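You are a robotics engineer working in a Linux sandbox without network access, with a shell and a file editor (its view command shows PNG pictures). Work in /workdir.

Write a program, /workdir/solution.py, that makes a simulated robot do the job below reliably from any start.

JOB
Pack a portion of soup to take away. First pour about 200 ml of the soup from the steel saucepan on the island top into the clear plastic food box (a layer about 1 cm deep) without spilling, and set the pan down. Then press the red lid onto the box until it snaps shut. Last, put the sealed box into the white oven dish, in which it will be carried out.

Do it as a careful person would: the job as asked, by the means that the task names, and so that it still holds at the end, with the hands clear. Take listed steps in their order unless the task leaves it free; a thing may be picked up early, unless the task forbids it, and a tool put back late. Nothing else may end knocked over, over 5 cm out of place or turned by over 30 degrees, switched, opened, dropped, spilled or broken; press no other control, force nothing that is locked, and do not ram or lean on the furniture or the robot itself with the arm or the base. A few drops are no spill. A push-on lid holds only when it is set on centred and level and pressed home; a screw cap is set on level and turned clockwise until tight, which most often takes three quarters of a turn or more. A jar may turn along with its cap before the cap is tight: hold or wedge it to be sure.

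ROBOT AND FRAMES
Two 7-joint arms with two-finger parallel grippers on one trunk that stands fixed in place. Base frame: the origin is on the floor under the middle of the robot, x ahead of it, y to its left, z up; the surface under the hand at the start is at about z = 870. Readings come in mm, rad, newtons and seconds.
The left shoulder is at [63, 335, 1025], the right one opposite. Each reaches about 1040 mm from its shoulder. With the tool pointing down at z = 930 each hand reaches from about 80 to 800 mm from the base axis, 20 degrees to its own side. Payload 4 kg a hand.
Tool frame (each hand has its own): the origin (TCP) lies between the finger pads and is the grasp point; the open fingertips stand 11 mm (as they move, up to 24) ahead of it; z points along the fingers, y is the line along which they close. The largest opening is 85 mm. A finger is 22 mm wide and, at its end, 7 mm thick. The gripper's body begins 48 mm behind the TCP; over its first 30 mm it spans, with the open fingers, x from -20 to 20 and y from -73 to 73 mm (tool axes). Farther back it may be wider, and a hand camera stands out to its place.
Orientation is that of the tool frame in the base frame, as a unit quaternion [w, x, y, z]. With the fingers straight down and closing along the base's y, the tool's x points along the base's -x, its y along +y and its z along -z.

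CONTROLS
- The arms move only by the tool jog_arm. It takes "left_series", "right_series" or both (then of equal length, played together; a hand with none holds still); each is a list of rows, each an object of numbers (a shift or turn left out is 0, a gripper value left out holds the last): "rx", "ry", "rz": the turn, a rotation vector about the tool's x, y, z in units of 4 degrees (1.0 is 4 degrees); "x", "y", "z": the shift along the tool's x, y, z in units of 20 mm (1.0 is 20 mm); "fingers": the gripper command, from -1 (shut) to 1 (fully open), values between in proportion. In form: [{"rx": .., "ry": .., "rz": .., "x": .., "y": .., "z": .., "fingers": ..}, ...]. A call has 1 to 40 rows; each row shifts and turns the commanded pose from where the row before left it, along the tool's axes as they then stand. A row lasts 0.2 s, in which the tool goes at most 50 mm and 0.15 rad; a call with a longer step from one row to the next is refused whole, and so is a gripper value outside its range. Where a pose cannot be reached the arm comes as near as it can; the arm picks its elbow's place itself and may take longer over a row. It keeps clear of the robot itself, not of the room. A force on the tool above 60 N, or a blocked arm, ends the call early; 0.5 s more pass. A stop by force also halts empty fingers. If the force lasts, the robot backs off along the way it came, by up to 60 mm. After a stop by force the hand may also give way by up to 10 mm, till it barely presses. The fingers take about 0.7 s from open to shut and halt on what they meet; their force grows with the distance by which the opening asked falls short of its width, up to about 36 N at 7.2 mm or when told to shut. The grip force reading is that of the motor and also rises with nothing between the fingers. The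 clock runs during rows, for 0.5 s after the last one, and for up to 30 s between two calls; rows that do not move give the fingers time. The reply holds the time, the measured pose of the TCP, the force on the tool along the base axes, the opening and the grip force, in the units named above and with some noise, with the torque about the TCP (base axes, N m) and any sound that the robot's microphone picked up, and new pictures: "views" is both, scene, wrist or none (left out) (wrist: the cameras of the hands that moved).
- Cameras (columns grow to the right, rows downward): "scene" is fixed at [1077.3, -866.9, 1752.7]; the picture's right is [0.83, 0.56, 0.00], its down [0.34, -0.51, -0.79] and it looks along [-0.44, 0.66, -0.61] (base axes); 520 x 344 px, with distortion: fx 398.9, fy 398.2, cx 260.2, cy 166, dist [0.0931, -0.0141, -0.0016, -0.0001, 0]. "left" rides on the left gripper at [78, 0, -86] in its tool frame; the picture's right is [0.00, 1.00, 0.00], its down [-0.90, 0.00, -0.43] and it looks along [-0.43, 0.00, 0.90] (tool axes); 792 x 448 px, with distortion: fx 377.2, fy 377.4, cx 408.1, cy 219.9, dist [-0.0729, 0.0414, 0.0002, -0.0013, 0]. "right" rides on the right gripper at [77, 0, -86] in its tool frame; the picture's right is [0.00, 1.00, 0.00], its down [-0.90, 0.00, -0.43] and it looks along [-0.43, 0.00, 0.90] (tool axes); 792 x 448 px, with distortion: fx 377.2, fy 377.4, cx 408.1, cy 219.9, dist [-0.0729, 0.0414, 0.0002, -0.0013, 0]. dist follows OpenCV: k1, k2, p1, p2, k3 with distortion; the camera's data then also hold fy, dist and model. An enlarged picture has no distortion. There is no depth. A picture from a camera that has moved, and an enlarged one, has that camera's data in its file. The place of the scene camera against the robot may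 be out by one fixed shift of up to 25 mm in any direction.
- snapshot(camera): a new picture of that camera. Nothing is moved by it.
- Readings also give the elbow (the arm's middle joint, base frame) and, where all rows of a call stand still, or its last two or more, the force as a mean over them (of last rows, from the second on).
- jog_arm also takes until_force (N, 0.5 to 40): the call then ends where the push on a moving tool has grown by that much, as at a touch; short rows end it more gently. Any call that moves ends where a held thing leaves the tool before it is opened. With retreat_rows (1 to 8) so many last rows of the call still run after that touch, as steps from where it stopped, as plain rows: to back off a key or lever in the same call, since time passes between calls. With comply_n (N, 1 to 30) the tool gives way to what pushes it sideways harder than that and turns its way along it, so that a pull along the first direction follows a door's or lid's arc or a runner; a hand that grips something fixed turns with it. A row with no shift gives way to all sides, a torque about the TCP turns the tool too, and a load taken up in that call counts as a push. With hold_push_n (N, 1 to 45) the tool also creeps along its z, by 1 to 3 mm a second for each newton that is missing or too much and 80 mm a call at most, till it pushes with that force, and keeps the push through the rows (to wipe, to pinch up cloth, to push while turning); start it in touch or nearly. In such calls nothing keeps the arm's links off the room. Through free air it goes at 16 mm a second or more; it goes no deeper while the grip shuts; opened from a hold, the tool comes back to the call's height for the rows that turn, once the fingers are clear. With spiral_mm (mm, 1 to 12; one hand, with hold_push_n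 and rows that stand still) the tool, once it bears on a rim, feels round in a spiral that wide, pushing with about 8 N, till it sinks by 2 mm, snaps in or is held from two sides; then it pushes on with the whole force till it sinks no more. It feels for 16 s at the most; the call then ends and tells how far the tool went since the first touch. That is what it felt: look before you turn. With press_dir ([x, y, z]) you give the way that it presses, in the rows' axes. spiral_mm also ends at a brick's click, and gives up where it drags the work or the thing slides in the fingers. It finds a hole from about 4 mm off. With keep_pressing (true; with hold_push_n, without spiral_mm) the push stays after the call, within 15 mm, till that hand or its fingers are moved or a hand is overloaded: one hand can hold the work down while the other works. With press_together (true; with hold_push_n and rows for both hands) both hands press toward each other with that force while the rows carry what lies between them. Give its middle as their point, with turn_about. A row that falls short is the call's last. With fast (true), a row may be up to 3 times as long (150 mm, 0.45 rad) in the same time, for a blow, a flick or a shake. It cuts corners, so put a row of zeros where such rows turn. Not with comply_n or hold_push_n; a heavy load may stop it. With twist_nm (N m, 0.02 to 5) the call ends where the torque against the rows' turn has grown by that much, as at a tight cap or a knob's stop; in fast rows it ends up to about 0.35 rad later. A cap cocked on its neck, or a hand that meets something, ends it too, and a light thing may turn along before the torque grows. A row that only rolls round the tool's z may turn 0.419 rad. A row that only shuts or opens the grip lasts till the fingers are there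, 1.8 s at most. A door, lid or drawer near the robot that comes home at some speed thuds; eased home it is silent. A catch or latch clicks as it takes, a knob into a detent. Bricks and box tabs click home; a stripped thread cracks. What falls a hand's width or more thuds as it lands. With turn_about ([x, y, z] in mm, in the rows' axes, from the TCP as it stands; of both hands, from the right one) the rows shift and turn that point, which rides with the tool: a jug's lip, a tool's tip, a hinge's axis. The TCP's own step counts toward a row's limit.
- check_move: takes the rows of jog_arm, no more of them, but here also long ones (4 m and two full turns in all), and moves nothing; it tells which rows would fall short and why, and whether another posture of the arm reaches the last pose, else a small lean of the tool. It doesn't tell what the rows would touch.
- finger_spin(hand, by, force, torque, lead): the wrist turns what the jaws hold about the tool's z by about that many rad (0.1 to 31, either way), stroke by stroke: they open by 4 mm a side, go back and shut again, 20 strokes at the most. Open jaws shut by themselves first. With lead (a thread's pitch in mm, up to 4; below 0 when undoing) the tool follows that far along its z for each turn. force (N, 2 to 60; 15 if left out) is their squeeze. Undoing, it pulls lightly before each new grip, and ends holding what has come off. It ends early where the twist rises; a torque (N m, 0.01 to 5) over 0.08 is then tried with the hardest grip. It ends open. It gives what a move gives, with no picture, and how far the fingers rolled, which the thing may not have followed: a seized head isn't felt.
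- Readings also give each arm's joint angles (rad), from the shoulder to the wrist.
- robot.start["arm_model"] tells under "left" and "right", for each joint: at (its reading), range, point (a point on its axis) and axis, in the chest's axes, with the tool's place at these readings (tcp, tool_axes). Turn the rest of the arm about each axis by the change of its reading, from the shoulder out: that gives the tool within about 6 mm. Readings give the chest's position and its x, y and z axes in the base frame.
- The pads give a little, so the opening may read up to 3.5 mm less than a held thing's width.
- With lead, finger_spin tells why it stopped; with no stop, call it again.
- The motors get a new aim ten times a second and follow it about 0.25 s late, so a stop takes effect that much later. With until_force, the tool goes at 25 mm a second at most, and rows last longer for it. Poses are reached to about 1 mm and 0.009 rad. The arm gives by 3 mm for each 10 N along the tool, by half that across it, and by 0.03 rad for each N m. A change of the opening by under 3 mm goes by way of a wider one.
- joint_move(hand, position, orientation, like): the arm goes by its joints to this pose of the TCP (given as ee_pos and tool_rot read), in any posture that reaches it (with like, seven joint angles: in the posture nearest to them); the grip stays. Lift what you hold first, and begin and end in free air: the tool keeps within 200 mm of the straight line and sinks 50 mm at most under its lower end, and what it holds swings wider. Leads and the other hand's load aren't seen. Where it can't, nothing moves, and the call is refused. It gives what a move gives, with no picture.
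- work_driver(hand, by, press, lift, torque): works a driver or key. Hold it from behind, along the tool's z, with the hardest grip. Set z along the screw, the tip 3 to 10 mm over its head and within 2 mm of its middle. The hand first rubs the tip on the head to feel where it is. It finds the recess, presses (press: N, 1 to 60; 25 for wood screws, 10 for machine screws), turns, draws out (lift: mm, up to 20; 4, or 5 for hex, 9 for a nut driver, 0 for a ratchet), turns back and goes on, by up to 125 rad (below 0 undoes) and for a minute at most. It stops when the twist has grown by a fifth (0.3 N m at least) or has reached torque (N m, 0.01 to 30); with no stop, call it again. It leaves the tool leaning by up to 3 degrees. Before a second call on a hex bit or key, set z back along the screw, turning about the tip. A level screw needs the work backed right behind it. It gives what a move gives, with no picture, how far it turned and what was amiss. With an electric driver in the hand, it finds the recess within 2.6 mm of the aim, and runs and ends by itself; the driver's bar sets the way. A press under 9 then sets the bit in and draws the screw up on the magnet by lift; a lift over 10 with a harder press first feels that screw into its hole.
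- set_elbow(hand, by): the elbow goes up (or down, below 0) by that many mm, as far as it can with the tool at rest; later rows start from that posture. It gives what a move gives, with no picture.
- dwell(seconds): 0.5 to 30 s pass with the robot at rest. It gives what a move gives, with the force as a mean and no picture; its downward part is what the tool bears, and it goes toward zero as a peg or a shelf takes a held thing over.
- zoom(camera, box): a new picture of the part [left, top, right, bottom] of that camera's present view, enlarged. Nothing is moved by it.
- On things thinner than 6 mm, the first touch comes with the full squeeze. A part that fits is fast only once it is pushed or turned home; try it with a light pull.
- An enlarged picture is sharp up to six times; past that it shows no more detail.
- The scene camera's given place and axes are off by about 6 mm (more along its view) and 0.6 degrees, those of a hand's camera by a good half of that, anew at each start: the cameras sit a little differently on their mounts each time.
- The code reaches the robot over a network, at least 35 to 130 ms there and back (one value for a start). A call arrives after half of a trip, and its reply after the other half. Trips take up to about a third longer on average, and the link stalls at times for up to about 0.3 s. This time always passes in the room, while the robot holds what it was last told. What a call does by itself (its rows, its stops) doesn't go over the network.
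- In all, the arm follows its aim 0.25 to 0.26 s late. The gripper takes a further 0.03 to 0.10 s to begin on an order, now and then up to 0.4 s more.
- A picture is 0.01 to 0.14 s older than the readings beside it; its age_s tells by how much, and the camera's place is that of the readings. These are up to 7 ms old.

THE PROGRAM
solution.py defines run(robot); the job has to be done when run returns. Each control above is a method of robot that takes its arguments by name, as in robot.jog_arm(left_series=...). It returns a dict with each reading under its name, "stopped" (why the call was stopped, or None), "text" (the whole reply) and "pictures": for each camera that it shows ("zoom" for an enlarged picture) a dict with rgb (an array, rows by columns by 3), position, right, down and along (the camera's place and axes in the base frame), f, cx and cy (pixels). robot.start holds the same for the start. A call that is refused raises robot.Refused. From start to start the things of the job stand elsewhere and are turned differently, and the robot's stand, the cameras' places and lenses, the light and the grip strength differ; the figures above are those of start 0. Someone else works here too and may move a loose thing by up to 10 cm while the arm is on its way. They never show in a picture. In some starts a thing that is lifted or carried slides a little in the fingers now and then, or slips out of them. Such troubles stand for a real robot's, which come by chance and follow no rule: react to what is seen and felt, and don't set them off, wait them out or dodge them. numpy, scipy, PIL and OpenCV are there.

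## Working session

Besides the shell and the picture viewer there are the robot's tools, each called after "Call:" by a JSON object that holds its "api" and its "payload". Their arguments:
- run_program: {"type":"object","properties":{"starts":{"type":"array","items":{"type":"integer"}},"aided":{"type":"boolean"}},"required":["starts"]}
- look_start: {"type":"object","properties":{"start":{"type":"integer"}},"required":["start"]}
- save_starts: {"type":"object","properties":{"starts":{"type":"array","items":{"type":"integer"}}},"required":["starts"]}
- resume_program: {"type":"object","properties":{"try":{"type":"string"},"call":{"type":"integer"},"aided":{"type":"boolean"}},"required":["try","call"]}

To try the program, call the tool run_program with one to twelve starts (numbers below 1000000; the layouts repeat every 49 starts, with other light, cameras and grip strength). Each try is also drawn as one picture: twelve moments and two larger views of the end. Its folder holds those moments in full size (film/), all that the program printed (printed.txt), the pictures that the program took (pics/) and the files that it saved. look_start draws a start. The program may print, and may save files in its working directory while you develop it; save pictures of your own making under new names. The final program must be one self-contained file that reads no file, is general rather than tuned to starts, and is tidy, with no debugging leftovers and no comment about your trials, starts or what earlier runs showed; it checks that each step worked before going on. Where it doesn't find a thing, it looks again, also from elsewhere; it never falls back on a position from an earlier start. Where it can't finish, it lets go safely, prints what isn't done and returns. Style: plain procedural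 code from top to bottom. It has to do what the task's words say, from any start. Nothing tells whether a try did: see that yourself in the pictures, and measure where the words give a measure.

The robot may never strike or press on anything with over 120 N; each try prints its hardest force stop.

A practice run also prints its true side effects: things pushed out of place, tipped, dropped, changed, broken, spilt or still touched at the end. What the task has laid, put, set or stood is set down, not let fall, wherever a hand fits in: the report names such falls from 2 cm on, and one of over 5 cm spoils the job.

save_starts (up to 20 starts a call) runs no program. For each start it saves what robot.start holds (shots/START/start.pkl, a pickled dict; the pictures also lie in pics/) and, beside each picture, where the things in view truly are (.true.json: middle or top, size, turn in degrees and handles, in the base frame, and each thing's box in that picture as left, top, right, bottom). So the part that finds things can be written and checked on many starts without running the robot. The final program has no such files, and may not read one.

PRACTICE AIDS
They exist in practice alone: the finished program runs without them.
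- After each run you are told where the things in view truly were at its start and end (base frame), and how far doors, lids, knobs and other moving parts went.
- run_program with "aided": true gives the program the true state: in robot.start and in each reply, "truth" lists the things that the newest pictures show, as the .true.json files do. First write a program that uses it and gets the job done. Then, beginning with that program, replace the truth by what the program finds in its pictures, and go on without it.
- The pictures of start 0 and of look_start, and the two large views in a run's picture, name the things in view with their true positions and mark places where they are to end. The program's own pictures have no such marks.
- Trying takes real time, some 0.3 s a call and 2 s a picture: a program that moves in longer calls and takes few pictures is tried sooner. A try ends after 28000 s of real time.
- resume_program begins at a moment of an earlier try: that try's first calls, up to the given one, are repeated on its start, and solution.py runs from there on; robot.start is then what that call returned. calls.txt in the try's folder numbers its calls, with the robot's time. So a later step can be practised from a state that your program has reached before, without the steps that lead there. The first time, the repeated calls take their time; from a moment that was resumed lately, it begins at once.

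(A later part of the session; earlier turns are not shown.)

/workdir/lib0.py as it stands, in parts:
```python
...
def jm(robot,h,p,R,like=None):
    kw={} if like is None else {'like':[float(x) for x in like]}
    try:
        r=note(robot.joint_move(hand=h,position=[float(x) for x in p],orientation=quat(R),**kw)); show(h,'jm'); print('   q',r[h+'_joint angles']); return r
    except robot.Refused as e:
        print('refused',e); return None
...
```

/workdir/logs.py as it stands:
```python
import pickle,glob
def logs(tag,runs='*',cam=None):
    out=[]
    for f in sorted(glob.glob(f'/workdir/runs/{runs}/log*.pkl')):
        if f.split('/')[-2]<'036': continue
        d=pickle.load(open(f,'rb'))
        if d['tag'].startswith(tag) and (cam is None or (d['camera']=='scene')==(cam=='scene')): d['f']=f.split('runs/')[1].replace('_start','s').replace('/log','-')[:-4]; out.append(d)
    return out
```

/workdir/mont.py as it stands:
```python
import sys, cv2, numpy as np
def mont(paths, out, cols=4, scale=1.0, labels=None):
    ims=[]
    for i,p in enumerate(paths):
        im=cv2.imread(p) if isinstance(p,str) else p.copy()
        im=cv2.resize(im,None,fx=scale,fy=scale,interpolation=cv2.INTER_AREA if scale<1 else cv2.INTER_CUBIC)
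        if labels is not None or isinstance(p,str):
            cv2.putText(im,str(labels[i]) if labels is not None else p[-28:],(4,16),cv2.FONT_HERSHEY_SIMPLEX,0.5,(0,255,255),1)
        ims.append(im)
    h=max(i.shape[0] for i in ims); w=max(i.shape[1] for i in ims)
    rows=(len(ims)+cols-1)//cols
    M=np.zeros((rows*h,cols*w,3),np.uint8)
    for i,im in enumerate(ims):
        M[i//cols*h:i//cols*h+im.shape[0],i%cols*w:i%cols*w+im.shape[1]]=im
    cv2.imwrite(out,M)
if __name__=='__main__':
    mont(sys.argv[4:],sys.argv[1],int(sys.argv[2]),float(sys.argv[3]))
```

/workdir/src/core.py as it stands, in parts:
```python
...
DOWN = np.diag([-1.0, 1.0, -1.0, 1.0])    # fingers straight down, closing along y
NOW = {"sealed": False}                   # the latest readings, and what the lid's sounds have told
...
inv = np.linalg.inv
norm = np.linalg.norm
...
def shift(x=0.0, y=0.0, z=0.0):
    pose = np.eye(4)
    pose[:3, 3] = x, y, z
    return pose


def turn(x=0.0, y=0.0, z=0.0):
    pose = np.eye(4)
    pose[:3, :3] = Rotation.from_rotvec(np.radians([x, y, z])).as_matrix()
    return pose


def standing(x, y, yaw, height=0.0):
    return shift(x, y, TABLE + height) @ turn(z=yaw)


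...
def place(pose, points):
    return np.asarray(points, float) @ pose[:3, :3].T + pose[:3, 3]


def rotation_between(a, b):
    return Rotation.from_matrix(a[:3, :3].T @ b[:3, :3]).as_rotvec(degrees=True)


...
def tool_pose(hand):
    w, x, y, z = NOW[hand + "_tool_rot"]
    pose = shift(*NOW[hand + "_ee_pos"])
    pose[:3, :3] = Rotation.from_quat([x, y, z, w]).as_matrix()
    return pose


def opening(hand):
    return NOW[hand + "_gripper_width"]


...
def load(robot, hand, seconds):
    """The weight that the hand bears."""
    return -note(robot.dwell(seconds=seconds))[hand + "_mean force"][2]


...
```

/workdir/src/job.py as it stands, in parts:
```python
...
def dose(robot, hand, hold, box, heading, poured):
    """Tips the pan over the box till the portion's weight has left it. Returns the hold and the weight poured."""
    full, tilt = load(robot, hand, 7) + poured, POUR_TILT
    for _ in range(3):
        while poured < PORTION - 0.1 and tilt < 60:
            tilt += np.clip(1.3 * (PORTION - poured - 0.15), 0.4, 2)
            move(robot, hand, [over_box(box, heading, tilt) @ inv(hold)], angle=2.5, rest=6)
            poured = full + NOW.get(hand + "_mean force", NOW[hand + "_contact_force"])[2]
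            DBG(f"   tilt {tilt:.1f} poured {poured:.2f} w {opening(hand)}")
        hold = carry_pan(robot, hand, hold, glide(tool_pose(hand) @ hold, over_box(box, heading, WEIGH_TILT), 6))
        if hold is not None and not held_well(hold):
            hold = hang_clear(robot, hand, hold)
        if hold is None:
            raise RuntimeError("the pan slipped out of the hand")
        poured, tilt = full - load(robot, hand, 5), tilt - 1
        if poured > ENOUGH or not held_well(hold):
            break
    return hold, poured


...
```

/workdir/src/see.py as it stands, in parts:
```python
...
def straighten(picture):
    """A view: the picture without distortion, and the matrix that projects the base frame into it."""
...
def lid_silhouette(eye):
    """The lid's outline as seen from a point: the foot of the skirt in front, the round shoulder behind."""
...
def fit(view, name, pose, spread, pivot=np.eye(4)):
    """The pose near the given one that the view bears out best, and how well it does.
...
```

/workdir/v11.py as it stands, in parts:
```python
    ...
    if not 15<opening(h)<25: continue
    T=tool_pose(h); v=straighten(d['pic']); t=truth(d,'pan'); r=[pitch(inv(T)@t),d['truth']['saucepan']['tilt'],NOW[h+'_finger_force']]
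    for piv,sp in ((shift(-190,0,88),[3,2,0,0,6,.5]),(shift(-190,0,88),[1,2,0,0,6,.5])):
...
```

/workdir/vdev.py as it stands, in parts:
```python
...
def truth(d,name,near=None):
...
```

View /workdir/view/m.png

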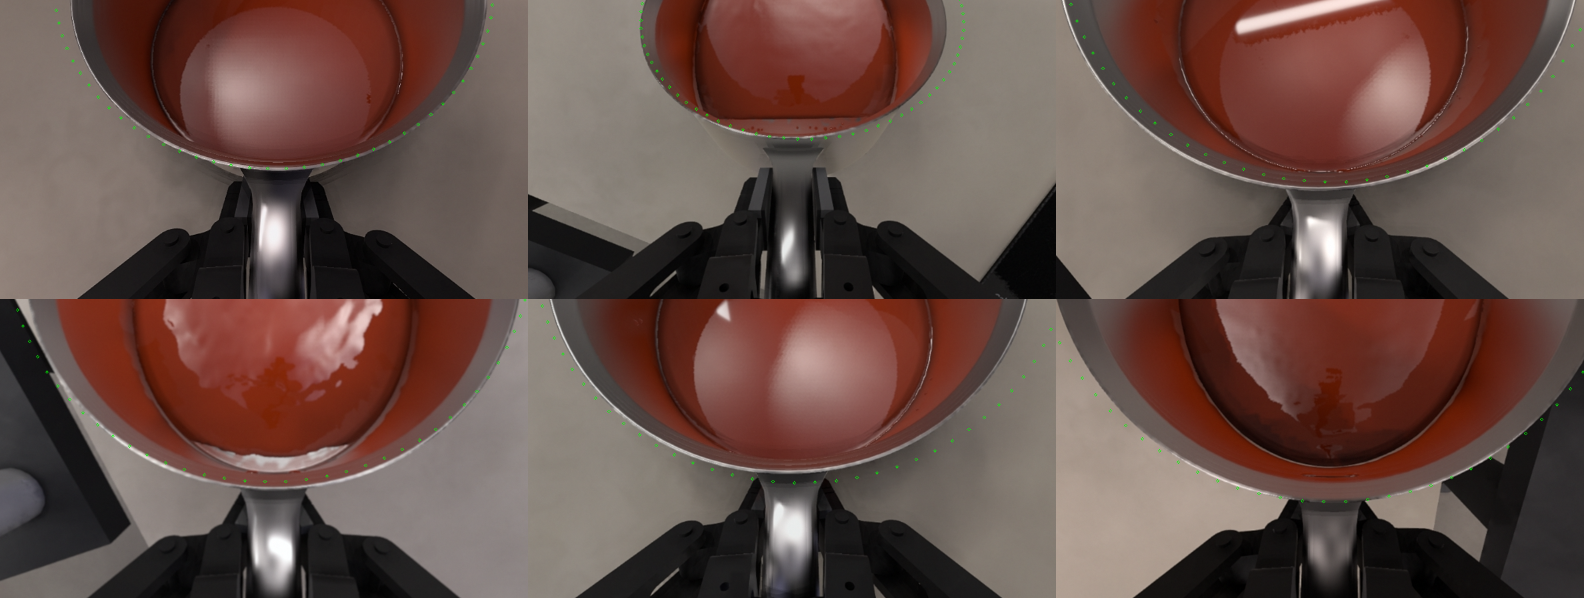

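```bash
cd /workdir; cat > v12.py <<'EOF'
exec(open('vdev.py').read())
ims=[]
L=logs('hold lid','0[34]*','hand')
pickle.dump(L,open('/tmp/HL.pkl','wb'))
def draw(im,v,t,c):
    P=lid_silhouette(place(inv(t),v['eye']))[:,0]
    for q_ in (v['projection']@t@np.c_[P,np.ones(len(P))].T).T:
        if q_[2]>5: cv2.circle(im,tuple(np.int32(q_[:2]/q_[2])),3,c,-1)
for d in L:
    NOW.update(d['now']); h=d['camera']; T=tool_pose(h); v=straighten(d['pic']); g=T@d['guess']; t=truth(d,'lid',g)
    p,q=fit(v,'lid',g,[3, 1, 1.5, 4, 2, 1], shift(0, 76, 10))
    p0,q0=fit(v,'lid',g,[3, 1, 1.5, .7, .7, 1], shift(0, 76, 10))
    print(d['f'],'cam',place(inv(g),v['eye']),'tilt',d['truth']['lid']['tilt'],f'q {q:.2f}',rotation_between(g,p),f'narrow {q0:.2f}',rotation_between(g,p0),'true',(inv(g)@t)[:3,3],'w',opening(h),'T',round(norm(NOW[h+'_torque']),2))
    if d['f'] in('044s21-059','044s12-035','044s4-031','044s16-033'):
        im=v['image'].astype(np.uint8).copy(); draw(im,v,p,(255,255,0)); draw(im,v,t,(0,255,0)); ims.append(im)
cv2.imwrite('view/m.png',np.vstack([np.hstack(ims[:2]),np.hstack(ims[2:4])])[...,::-1])
EOF
export MALLOC_TRIM_THRESHOLD_=1000000000 MALLOC_MMAP_THRESHOLD_=1000000000 OMP_NUM_THREADS=1 OPENBLAS_NUM_THREADS=1; python3 v12.py
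```

```text
036s7-053 cam [ 76.4 164.5  54.1] tilt 2 q 0.74 [-2.7 -0.7  0.7] narrow 0.74 [-2.1 -0.6  0.7] true [ 0.2 -1.9  2.5] w 20.6 T 0.34
036s7-054 cam [ 76.4 164.8  54.1] tilt 3 q 0.76 [-2.5 -0.5  0.7] narrow 0.76 [-2.2 -0.4  0.8] true [-0.5 -1.5  2.6] w 20.6 T 0.32
038s0-053 cam [ 77.7 163.7  54. ] tilt 2 q 0.71 [-2.5 -0.3  0.9] narrow 0.71 [-2.1 -0.4  1. ] true [ 0.  -1.6  2.7] w 20.3 T 0.29
038s0-054 cam [ 77.6 163.3  54.6] tilt 3 q 0.60 [-2.4 -0.6  0.7] narrow 0.71 [-1.8  0.   0.8] true [-0.1 -1.7  3.1] w 20.3 T 0.26
038s38-054 cam [ 77.  164.1  54.2] tilt 0 q 0.74 [-0.6 -0.5  0.4] narrow 0.74 [-0.4 -0.5  0.2] true [-0.8 -1.8 -0.7] w 20.1 T 0.28
038s38-055 cam [ 77.5 164.   54.2] tilt 1 q 0.73 [-0.5 -0.5  0.4] narrow 0.73 [-0.6 -0.4  0.3] true [-0.5 -1.3 -0.7] w 20.1 T 0.36
038s8-043 cam [ 76.8 163.8  54.4] tilt 1 q 0.70 [ 1.2 -1.   0.1] narrow 0.70 [ 1.  -0.8  0.2] true [ 0.4 -2.4 -2.1] w 19.9 T 0.29
038s8-044 cam [ 76.6 164.3  54. ] tilt 2 q 0.68 [ 2.  -0.5  0.3] narrow 0.69 [ 2.  -0.5  0.2] true [-0.2 -2.9 -3.3] w 19.9 T 0.34
039s0-055 cam [ 78.1 164.   53.6] tilt 1 q 0.73 [-1.  -0.3  0.8] narrow 0.73 [-0.9 -0.2  0.8] true [-1.  -2.8  0.6] w 20.3 T 0.32
039s0-056 cam [ 75.5 163.6  54.3] tilt 1 q 0.72 [0.1 0.2 0.1] narrow 0.72 [ 0.1  0.3 -0. ] true [-6.1 -0.2 -1.2] w 20.3 T 0.35
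039s2-047 cam [-77.6 164.3  53.2] tilt 1 q 0.65 [ 0.2  0.2 -0.8] narrow 0.65 [ 0.1  0.2 -0.9] true [-3.4 -1.9  0.6] w 19.9 T 0.32
039s2-048 cam [-76.9 165.4  53.9] tilt 1 q 0.73 [-0.3  0.1 -0.1] narrow 0.72 [-0.2  0.2 -0. ] true [-0.1  0.5  2.2] w 20.3 T 0.29
040s12-052 cam [ 76.7 163.5  54.1] tilt 1 q 0.71 [ 0.9 -0.9  0.7] narrow 0.73 [ 0.8 -0.4  0.9] true [ 2.8 -2.5 -2. ] w 20.2 T 0.33
040s12-053 cam [ 80.4 165.3  51.5] tilt 1 q 0.77 [0.4 0.2 0.6] narrow 0.77 [0.3 0.3 0.6] true [ 4.2 -0.6 -1.2] w 20.2 T 0.37
040s3-055 cam [ 76.2 164.6  54.2] tilt 0 q 0.76 [-0.1  0.2  0.8] narrow 0.76 [0.1 0.1 1. ] true [ 1.9 -1.7 -0.1] w 20.5 T 0.3
040s3-056 cam [ 76.2 164.1  55.2] tilt 0 q 0.70 [ 0.5  0.2 -0.1] narrow 0.70 [ 0.4  0.2 -0. ] true [-1.2 -2.  -0.5] w 19.9 T 0.36
040s4-568 cam [-77.2 164.7  52.9] tilt 10 q 0.55 [10.9  0.1 -0.6] narrow 0.28 [ 0.3  0.2 -1. ] true [ -3.1  -3.  -15.2] w 19.6 T 0.39
040s4-573 cam [ 76.3 164.3  54.1] tilt 0 q 0.75 [ 0.5 -0.5  1.1] narrow 0.75 [ 0.3 -0.3  1.1] true [ 1.7 -2.7 -1.6] w 20.1 T 0.36
040s4-574 cam [ 76.8 165.8  51.1] tilt 1 q 0.70 [0.7 0.4 0.1] narrow 0.70 [0.6 0.3 0.3] true [-1.2 -0.5 -2.6] w 20.1 T 0.37
040s6-047 cam [ 76.6 163.7  54.1] tilt 1 q 0.74 [-0.6 -0.2  0.4] narrow 0.74 [-0.6 -0.2  0.5] true [ 6.2 -1.9  0.2] w 20.6 T 0.31
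040s6-048 cam [ 75.  163.3  55.4] tilt 1 q 0.70 [-0.   0.2  0.3] narrow 0.70 [-0.   0.2  0.3] true [ 2.4 -2.4  0.3] w 20.6 T 0.3
044s12-035 cam [ 77.  163.7  54. ] tilt 0 q 0.75 [ 0.1 -0.6  1.1] narrow 0.75 [ 0.  -0.4  1. ] true [ 3.9 -1.6 -0.5] w 20.4 T 0.24
044s12-036 cam [ 75.6 163.8  53. ] tilt 1 q 0.78 [ 0.1  0.  -0.2] narrow 0.77 [ 0.2 -0.  -0.1] true [-0.6 -1.  -0.8] w 20.0 T 0.28
044s16-033 cam [ 77.2 164.4  54. ] tilt 2 q 0.73 [-1.6 -0.2  0.9] narrow 0.73 [-1.3 -0.2  0.9] true [ 1.5 -1.2  2.7] w 20.4 T 0.36
044s16-034 cam [ 75.4 162.5  57.4] tilt 1 q 0.68 [ 0.2  0.3 -0.2] narrow 0.68 [ 0.1  0.3 -0.1] true [-3.5 -0.4  1. ] w 20.4 T 0.36
044s21-059 cam [-76.9 164.4  53. ] tilt 11 q 0.60 [11.2  1.2 -1.1] narrow 0.27 [ 0.1  0.1 -0.5] true [ -3.3  -3.7 -16.2] w 19.4 T 0.37
044s21-064 cam [-76.9 164.6  53.2] tilt 10 q 0.60 [11.   1.6 -1. ] narrow 0.25 [ 0.4 -0.5  0.6] true [ -1.8  -3.1 -16.3] w 19.3 T 0.39
044s21-069 cam [-77.1 165.1  53.1] tilt 11 q 0.62 [11.3  1.2 -0.7] narrow 0.24 [ 0.3 -0.6  0. ] true [ -1.8  -3.  -16.5] w 18.9 T 0.41
044s21-074 cam [-77.  164.7  52.8] tilt 11 q 0.59 [10.8  1.7 -1.8] narrow 0.25 [ 0.4 -0.8  0.6] true [ -2.4  -3.9 -15.7] w 19.0 T 0.37
044s21-079 cam [-76.7 164.6  53.4] tilt 11 q 0.62 [10.7  1.2 -0.8] narrow 0.25 [ 0.6 -0.5  0.6] true [ -1.7  -3.1 -15.6] w 19.1 T 0.37
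044s21-084 cam [-76.8 164.6  53.3] tilt 10 q 0.62 [10.7  1.7 -1.5] narrow 0.27 [ 0.1  0.2 -0.5] true [ -2.2  -3.1 -16.1] w 19.3 T 0.37
044s21-089 cam [-76.9 164.6  53.2] tilt 11 q 0.61 [10.6  1.3 -1. ] narrow 0.27 [-0.2 -0.1 -0.5] true [ -4.2  -3.2 -15.8] w 19.1 T 0.39
044s21-094 cam [-77.1 164.9  53.1] tilt 10 q 0.62 [10.9  1.4 -0.9] narrow 0.27 [-0.1  0.1 -0.7] true [ -3.9  -3.1 -16.1] w 19.1 T 0.33
044s21-099 cam [-77.1 164.8  53. ] tilt 11 q 0.62 [11.2  1.4 -0.9] narrow 0.28 [-0.1  0.2 -0.6] true [ -1.9  -3.8 -15.9] w 19.1 T 0.35
044s4-031 cam [ 76.5 164.2  54.2] tilt 1 q 0.68 [-1.3 -0.7  1.1] narrow 0.67 [-1.  -0.6  1.1] true [ 1.6 -1.3  1.9] w 20.5 T 0.35
044s4-032 cam [ 76.7 164.6  53.6] tilt 1 q 0.70 [0.2 0.3 0.8] narrow 0.70 [0.2 0.3 0.9] true [-1.7  0.9 -2. ] w 20.5 T 0.34
```

View /workdir/view/m.png

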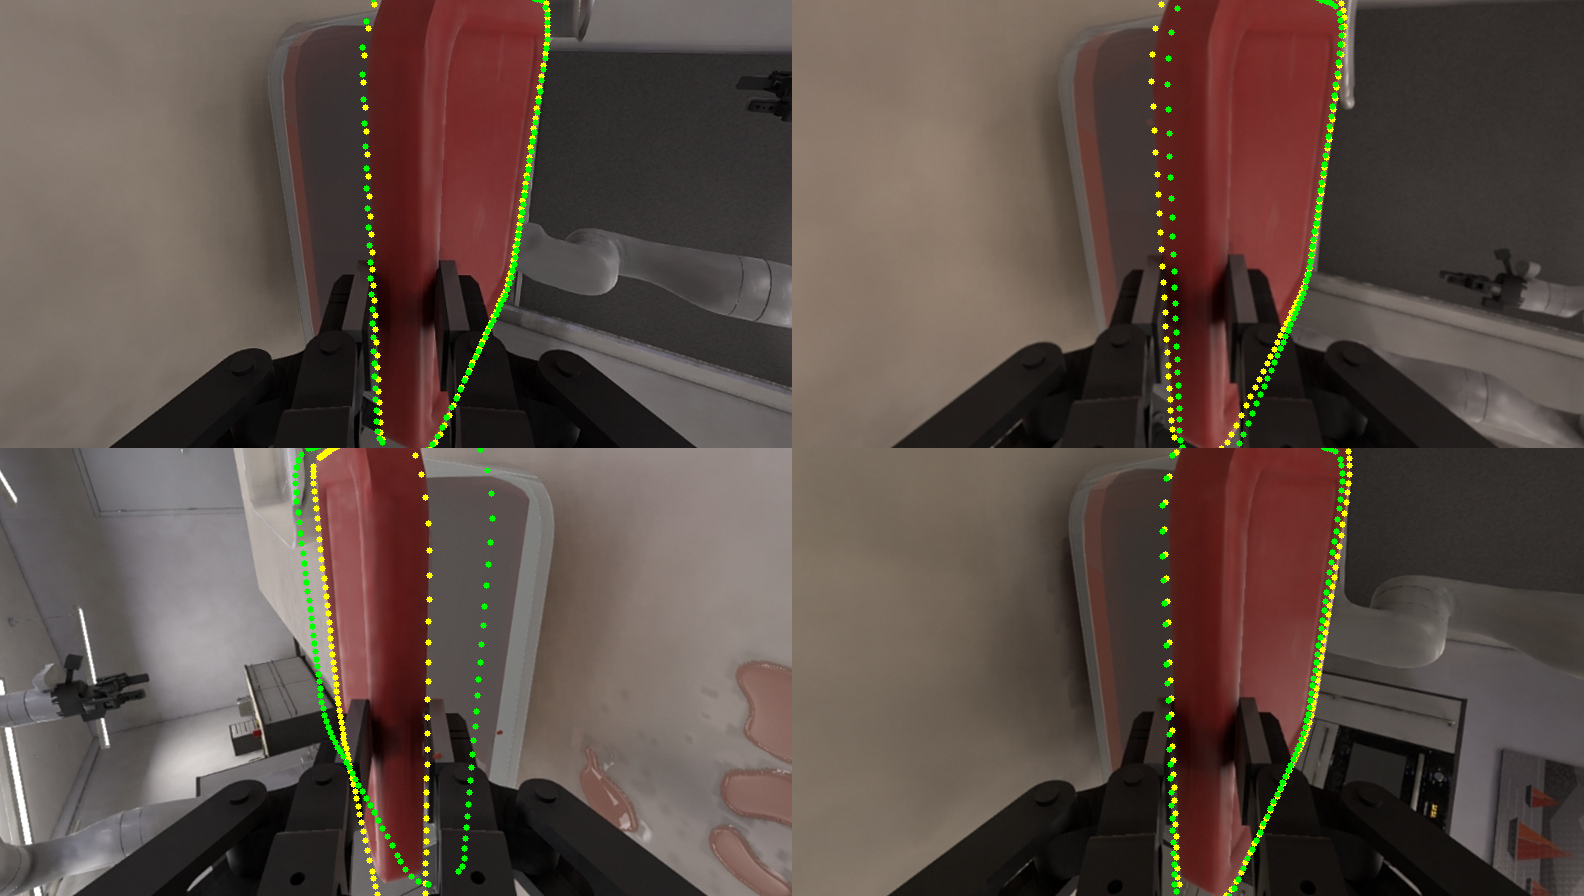

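```bash
cd /workdir; python3 - <<'EOF'
exec(open('vdev.py').read())
L=pickle.load(open('/tmp/HL.pkl','rb')); last=None; ims=[]
g0=standing(0,0,0,52)@shift(0, 165 / 2 - 12, 17) @ turn(x=-63) @ DOWN @ shift(0, 10.15, -13.9)
print(g0[:3,3])
for d in L:
    NOW.update(d['now']); h=d['camera']; T=tool_pose(h)
    if T[2,3]>1000: continue
    run,n=d['f'].split('-'); p=pickle.load(open(f"runs/{run.replace('s','_start')}/log{int(n)-1:03d}.pkl",'rb'))
    g=T@d['guess']; t0=truth(p,'lid',g); t=truth(d,'lid',g)
    print(d['f'],h,'g',NOW[h+'_finger_force'],'tilt',d['truth']['lid']['tilt'],'tcp in lid before',(inv(t0)@T)[:3,3],'after',(inv(t)@T)[:3,3],'z',round(T[2,3]-30-g0[2,3],1),'rot',rotation_between(t0,g),'w',opening(h),'F',NOW[h+'_mean force'],np.array(NOW[h+'_joint angles']))
    if d['f'] in('044s21-059','039s2-047','040s4-568','044s12-035'): ims.append(cv2.resize((d['pic']['rgb'][180:448,280:520]/255.)**.6*255,None,fx=1.7,fy=1.7))
cv2.imwrite('view/m.png',np.hstack(ims)[...,::-1])
EOF
grep -n -B8 -A3 "sag \[10.9" runs/040_start4/printed.txt | cut -c1-150; cat src/t1.py | head -60
```

```text
[  0.   87.5 936.3]
036s7-053 left g 44.8 tilt 2 tcp in lid before [ 0.5 80.3 44.1] after [-0.3 89.3 12.1] z -1.7 rot [ 0.2 -0.4 -0. ] w 20.6 F [0.08, 0.08, -3.54] [-0.3  0.6 -0.1  2.  -1.   1.3  1. ]
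038s0-053 left g 35.7 tilt 2 tcp in lid before [-0.5 79.6 43.1] after [ 0.3 89.  12.1] z -2.7 rot [ 0.3  0.1 -0.2] w 20.3 F [-0.08, 0.01, -3.45] [-0.   0.8 -0.1  1.5 -1.   1.4  0.7]
038s38-054 left g 42.9 tilt 0 tcp in lid before [ 1.2 80.3 44.1] after [ 0.3 89.2 15.1] z 0.3 rot [ 0.1 -0.1  0.3] w 20.1 F [0.16, -0.23, -3.36] [-0.5  0.9 -0.4  1.5 -0.7  1.3  0.6]
038s8-043 left g 39.9 tilt 1 tcp in lid before [ 0.8 79.  45.6] after [-0.2 89.8 16.6] z -0.2 rot [ 0.2  0.2 -0.1] w 19.9 F [-0.08, 0.17, -3.56] [-0.2  1.1 -0.8  1.  -0.3  1.6  0.4]
039s0-055 left g 36.2 tilt 1 tcp in lid before [ 1.6 75.2 42.9] after [ 1.  90.3 13.9] z -0.9 rot [0.2 0.  2. ] w 20.3 F [0.01, 0.08, -3.7] [-0.2  1.1 -0.7  1.1 -0.4  1.4  0.4]
039s2-047 right g 19.6 tilt 1 tcp in lid before [ 3.8 75.3 43.8] after [ 3.7 89.3 13.8] z 0.0 rot [ 0.1  0.3 -1.2] w 19.9 F [0.03, 0.11, -3.7] [-0.5  0.6 -0.2  2.1 -0.9  1.3  1.1]
040s12-052 left g 21.1 tilt 1 tcp in lid before [-2.9 76.6 43.7] after [-2.3 90.  16.7] z -0.1 rot [0.3 0.  0.7] w 20.2 F [0.09, -0.03, -3.83] [-0.5  0.9 -0.6  1.4 -0.6  1.4  0.6]
040s3-055 left g 29.6 tilt 0 tcp in lid before [-2.1 81.3 45.3] after [-2.  89.2 14.3] z -0.5 rot [-0.1 -0.2  1. ] w 20.5 F [0.09, -0.18, -3.76] [-0.2  0.8 -0.1  1.6 -1.   1.4  0.8]
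040s4-568 right g 22.3 tilt 10 tcp in lid before [ 4.7 72.6 46.9] after [ 2.6 90.7 28.9] z 1.1 rot [-0.3  0.3 -3.6] w 19.6 F [0.05, 0.18, -3.85] [ 0.4  0.6  0.8  2.3 -1.3  1.6  1.3]
040s4-573 left g 22.1 tilt 0 tcp in lid before [-1.6 73.1 45.8] after [-2.3 90.2 15.8] z 0.0 rot [-0.  -0.1  0.4] w 20.1 F [0.07, 0.04, -3.71] [-0.4  0.5 -0.4  2.3 -1.4  0.9  1.1]
040s6-047 left g 36.0 tilt 1 tcp in lid before [-5.3 82.4 45.5] after [-5.6 89.3 14.5] z -0.3 rot [ 0.3 -0.2  0.6] w 20.6 F [-0.03, -0.06, -3.68] [-0.4  1.  -0.7  1.4 -0.5  1.3  0.5]
044s12-035 left g 20.9 tilt 0 tcp in lid before [-4.9 75.6 45.7] after [-4.3 89.  15.7] z -0.1 rot [0.6 0.2 1.3] w 20.4 F [-0.01, 0.0, -3.5] [-0.3  0.7 -0.3  1.7 -0.8  1.3  0.8]
044s16-033 left g 40.4 tilt 2 tcp in lid before [-1.3 76.2 42.3] after [-2.3 88.7 11.3] z -1.5 rot [-0.1 -0.4  0.5] w 20.4 F [-0.15, -0.24, -3.75] [-1.6  0.7 -0.6  2.  -0.5  1.3  1. ]
044s21-059 right g 23.0 tilt 11 tcp in lid before [ 4.6 70.  45.5] after [ 2.8 91.2 30.5] z -0.3 rot [-0.  -0.5 -1.9] w 19.4 F [-0.03, -0.04, -3.83] [-0.7  0.9 -0.4  1.4 -0.7  1.4  0.6]
044s21-064 right g 23.2 tilt 10 tcp in lid before [ 4.  74.5 45.7] after [ 2.4 90.6 30.7] z -0.1 rot [ 0.1 -0.1 -1.4] w 19.3 F [-0.1, -0.02, -3.9] [-0.7  0.9 -0.4  1.4 -0.7  1.4  0.6]
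044s21-069 right g 23.4 tilt 11 tcp in lid before [ 2.4 69.4 45.9] after [ 0.9 90.5 30.9] z 0.1 rot [ 0.1 -0.2 -1.5] w 18.9 F [-0.04, 0.14, -3.81] [-0.7  0.9 -0.4  1.4 -0.7  1.4  0.6]
044s21-074 right g 22.5 tilt 11 tcp in lid before [ 3.6 72.  46.6] after [ 3.3 91.1 30.6] z 0.8 rot [ 0.4  0.1 -1.6] w 19.0 F [0.02, 0.03, -3.77] [-0.7  0.9 -0.4  1.4 -0.8  1.3  0.6]
044s21-079 right g 23.2 tilt 11 tcp in lid before [ 1.3 72.2 44.5] after [ 1.4 90.4 30.5] z -1.3 rot [ 0.4 -0.1 -0.9] w 19.1 F [0.1, 0.02, -3.88] [-0.6  0.8 -0.3  1.5 -0.8  1.4  0.7]
044s21-084 right g 22.6 tilt 10 tcp in lid before [ 2.7 70.3 45.4] after [ 2.3 90.5 30.4] z -0.4 rot [-0.  -0.7 -1.3] w 19.3 F [-0.02, -0.08, -4.05] [-0.5  0.8 -0.2  1.5 -0.9  1.4  0.7]
044s21-089 right g 22.7 tilt 11 tcp in lid before [ 4.2 72.1 45.4] after [ 4.7 90.5 30.4] z -0.4 rot [ 0.2 -0.1 -1.4] w 19.1 F [-0.07, -0.06, -3.73] [-0.5  0.8 -0.1  1.6 -1.   1.3  0.8]
044s21-094 right g 22.8 tilt 10 tcp in lid before [ 4.2 71.  46.2] after [ 3.7 90.7 30.2] z 0.4 rot [-0.1  0.1 -1.8] w 19.1 F [0.02, -0.05, -3.8] [-0.3  0.7  0.   1.6 -1.1  1.4  0.8]
044s21-099 right g 22.6 tilt 11 tcp in lid before [ 0.9 72.2 44.9] after [ 2.4 91.  30.9] z -0.9 rot [ 0.4  0.  -1.4] w 19.1 F [0.01, 0.08, -3.58] [-0.3  0.7  0.1  1.7 -1.1  1.4  0.8]
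044s4-031 left g 22.1 tilt 1 tcp in lid before [-2.1 72.1 43. ] after [-1.7 88.7 13. ] z -0.8 rot [0.4 0.2 2.1] w 20.5 F [-0.06, -0.09, -3.58] [-0.   0.9 -0.6  1.4 -0.6  1.3  0.5]
1586-2113s pack plan right goal [30. -0.] 90 [ 0.5  0.3  0.9  2.1 -1.1  1.7  1. ]
1587-2126s     measured lid q 0.81
1588-2126s   measure lid #566 err [-2.  -4.8  0.4] rot [ 0.1 -0.2 -1.8]
1589-2128s     measured lid q 0.69
1590-2128s   measure lid #567 err [-0.9 -5.9 -0.3] rot [ 0.3  0.1 -3.6]
1591-2137s clamped 20.2
1592-2142s     held lid q 0.55
1593-2142s    hold lid change [  1.2   1.1 -12.9] [10.9  0.1 -0.6] #568 err [4.3 4.2 2.3] rot [10.6  0.3 -0.2]
1594:2142s box weight 3.85 w 19.6 [-0.39, -0.02, 0.02] sag [10.9  0.1 -0.6]
1595-2147s hand on rim
1596-2151s released F [0.2, 0.0, -0.2] None
1597-2159s   view right az 0 station (80, 400) cost 0.00
def run(robot):
    resumed(robot); hand='left'
    def st(tag):
        grab(robot,'right',tag); l,b=TRUTH['lid'],TRUTH['food box']; print(tag,NOW['left_ee_pos'],NOW['left_contact_force'],l['centre'],l['yaw'],l['tilt'],b['centre'],b['yaw'])
    st('start')
    lid=true_pose('lid',true_pose('box'))
    if (inv(lid)@tool_pose(hand))[1,3]<0: lid=lid@turn(z=180)
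    seat=true_pose('box',lid)@shift(z=52)
    hold=inv(min([ridge_grasp(0,f) for f in (0,180)],key=lambda g:norm(rotation_between(lid@g,tool_pose(hand)))))
    route = [hooked(seat, 7, 4.5, 15), hooked(seat, 7, 4.5), *[hooked(seat, -7 - k, 4.5 - 0.75 * k) for k in range(7)]]
    move(robot, hand, [pose @ inv(hold) for pose in route], step=3); st('hooked')
    touch_down(robot, hand, 8, 2.5); st('touched')
    s=tool_pose(hand)@hold
    set_fingers(robot, hand, 34); st('open'); rise(robot, hand, 125); st('up')
    press_lid(robot,hand,s); st('pressed')[ WARN:0@0.331] global loadsave.cpp:1063 imwrite_ Unsupported depth image for selected encoder is fallbacked to CV_8U.
```

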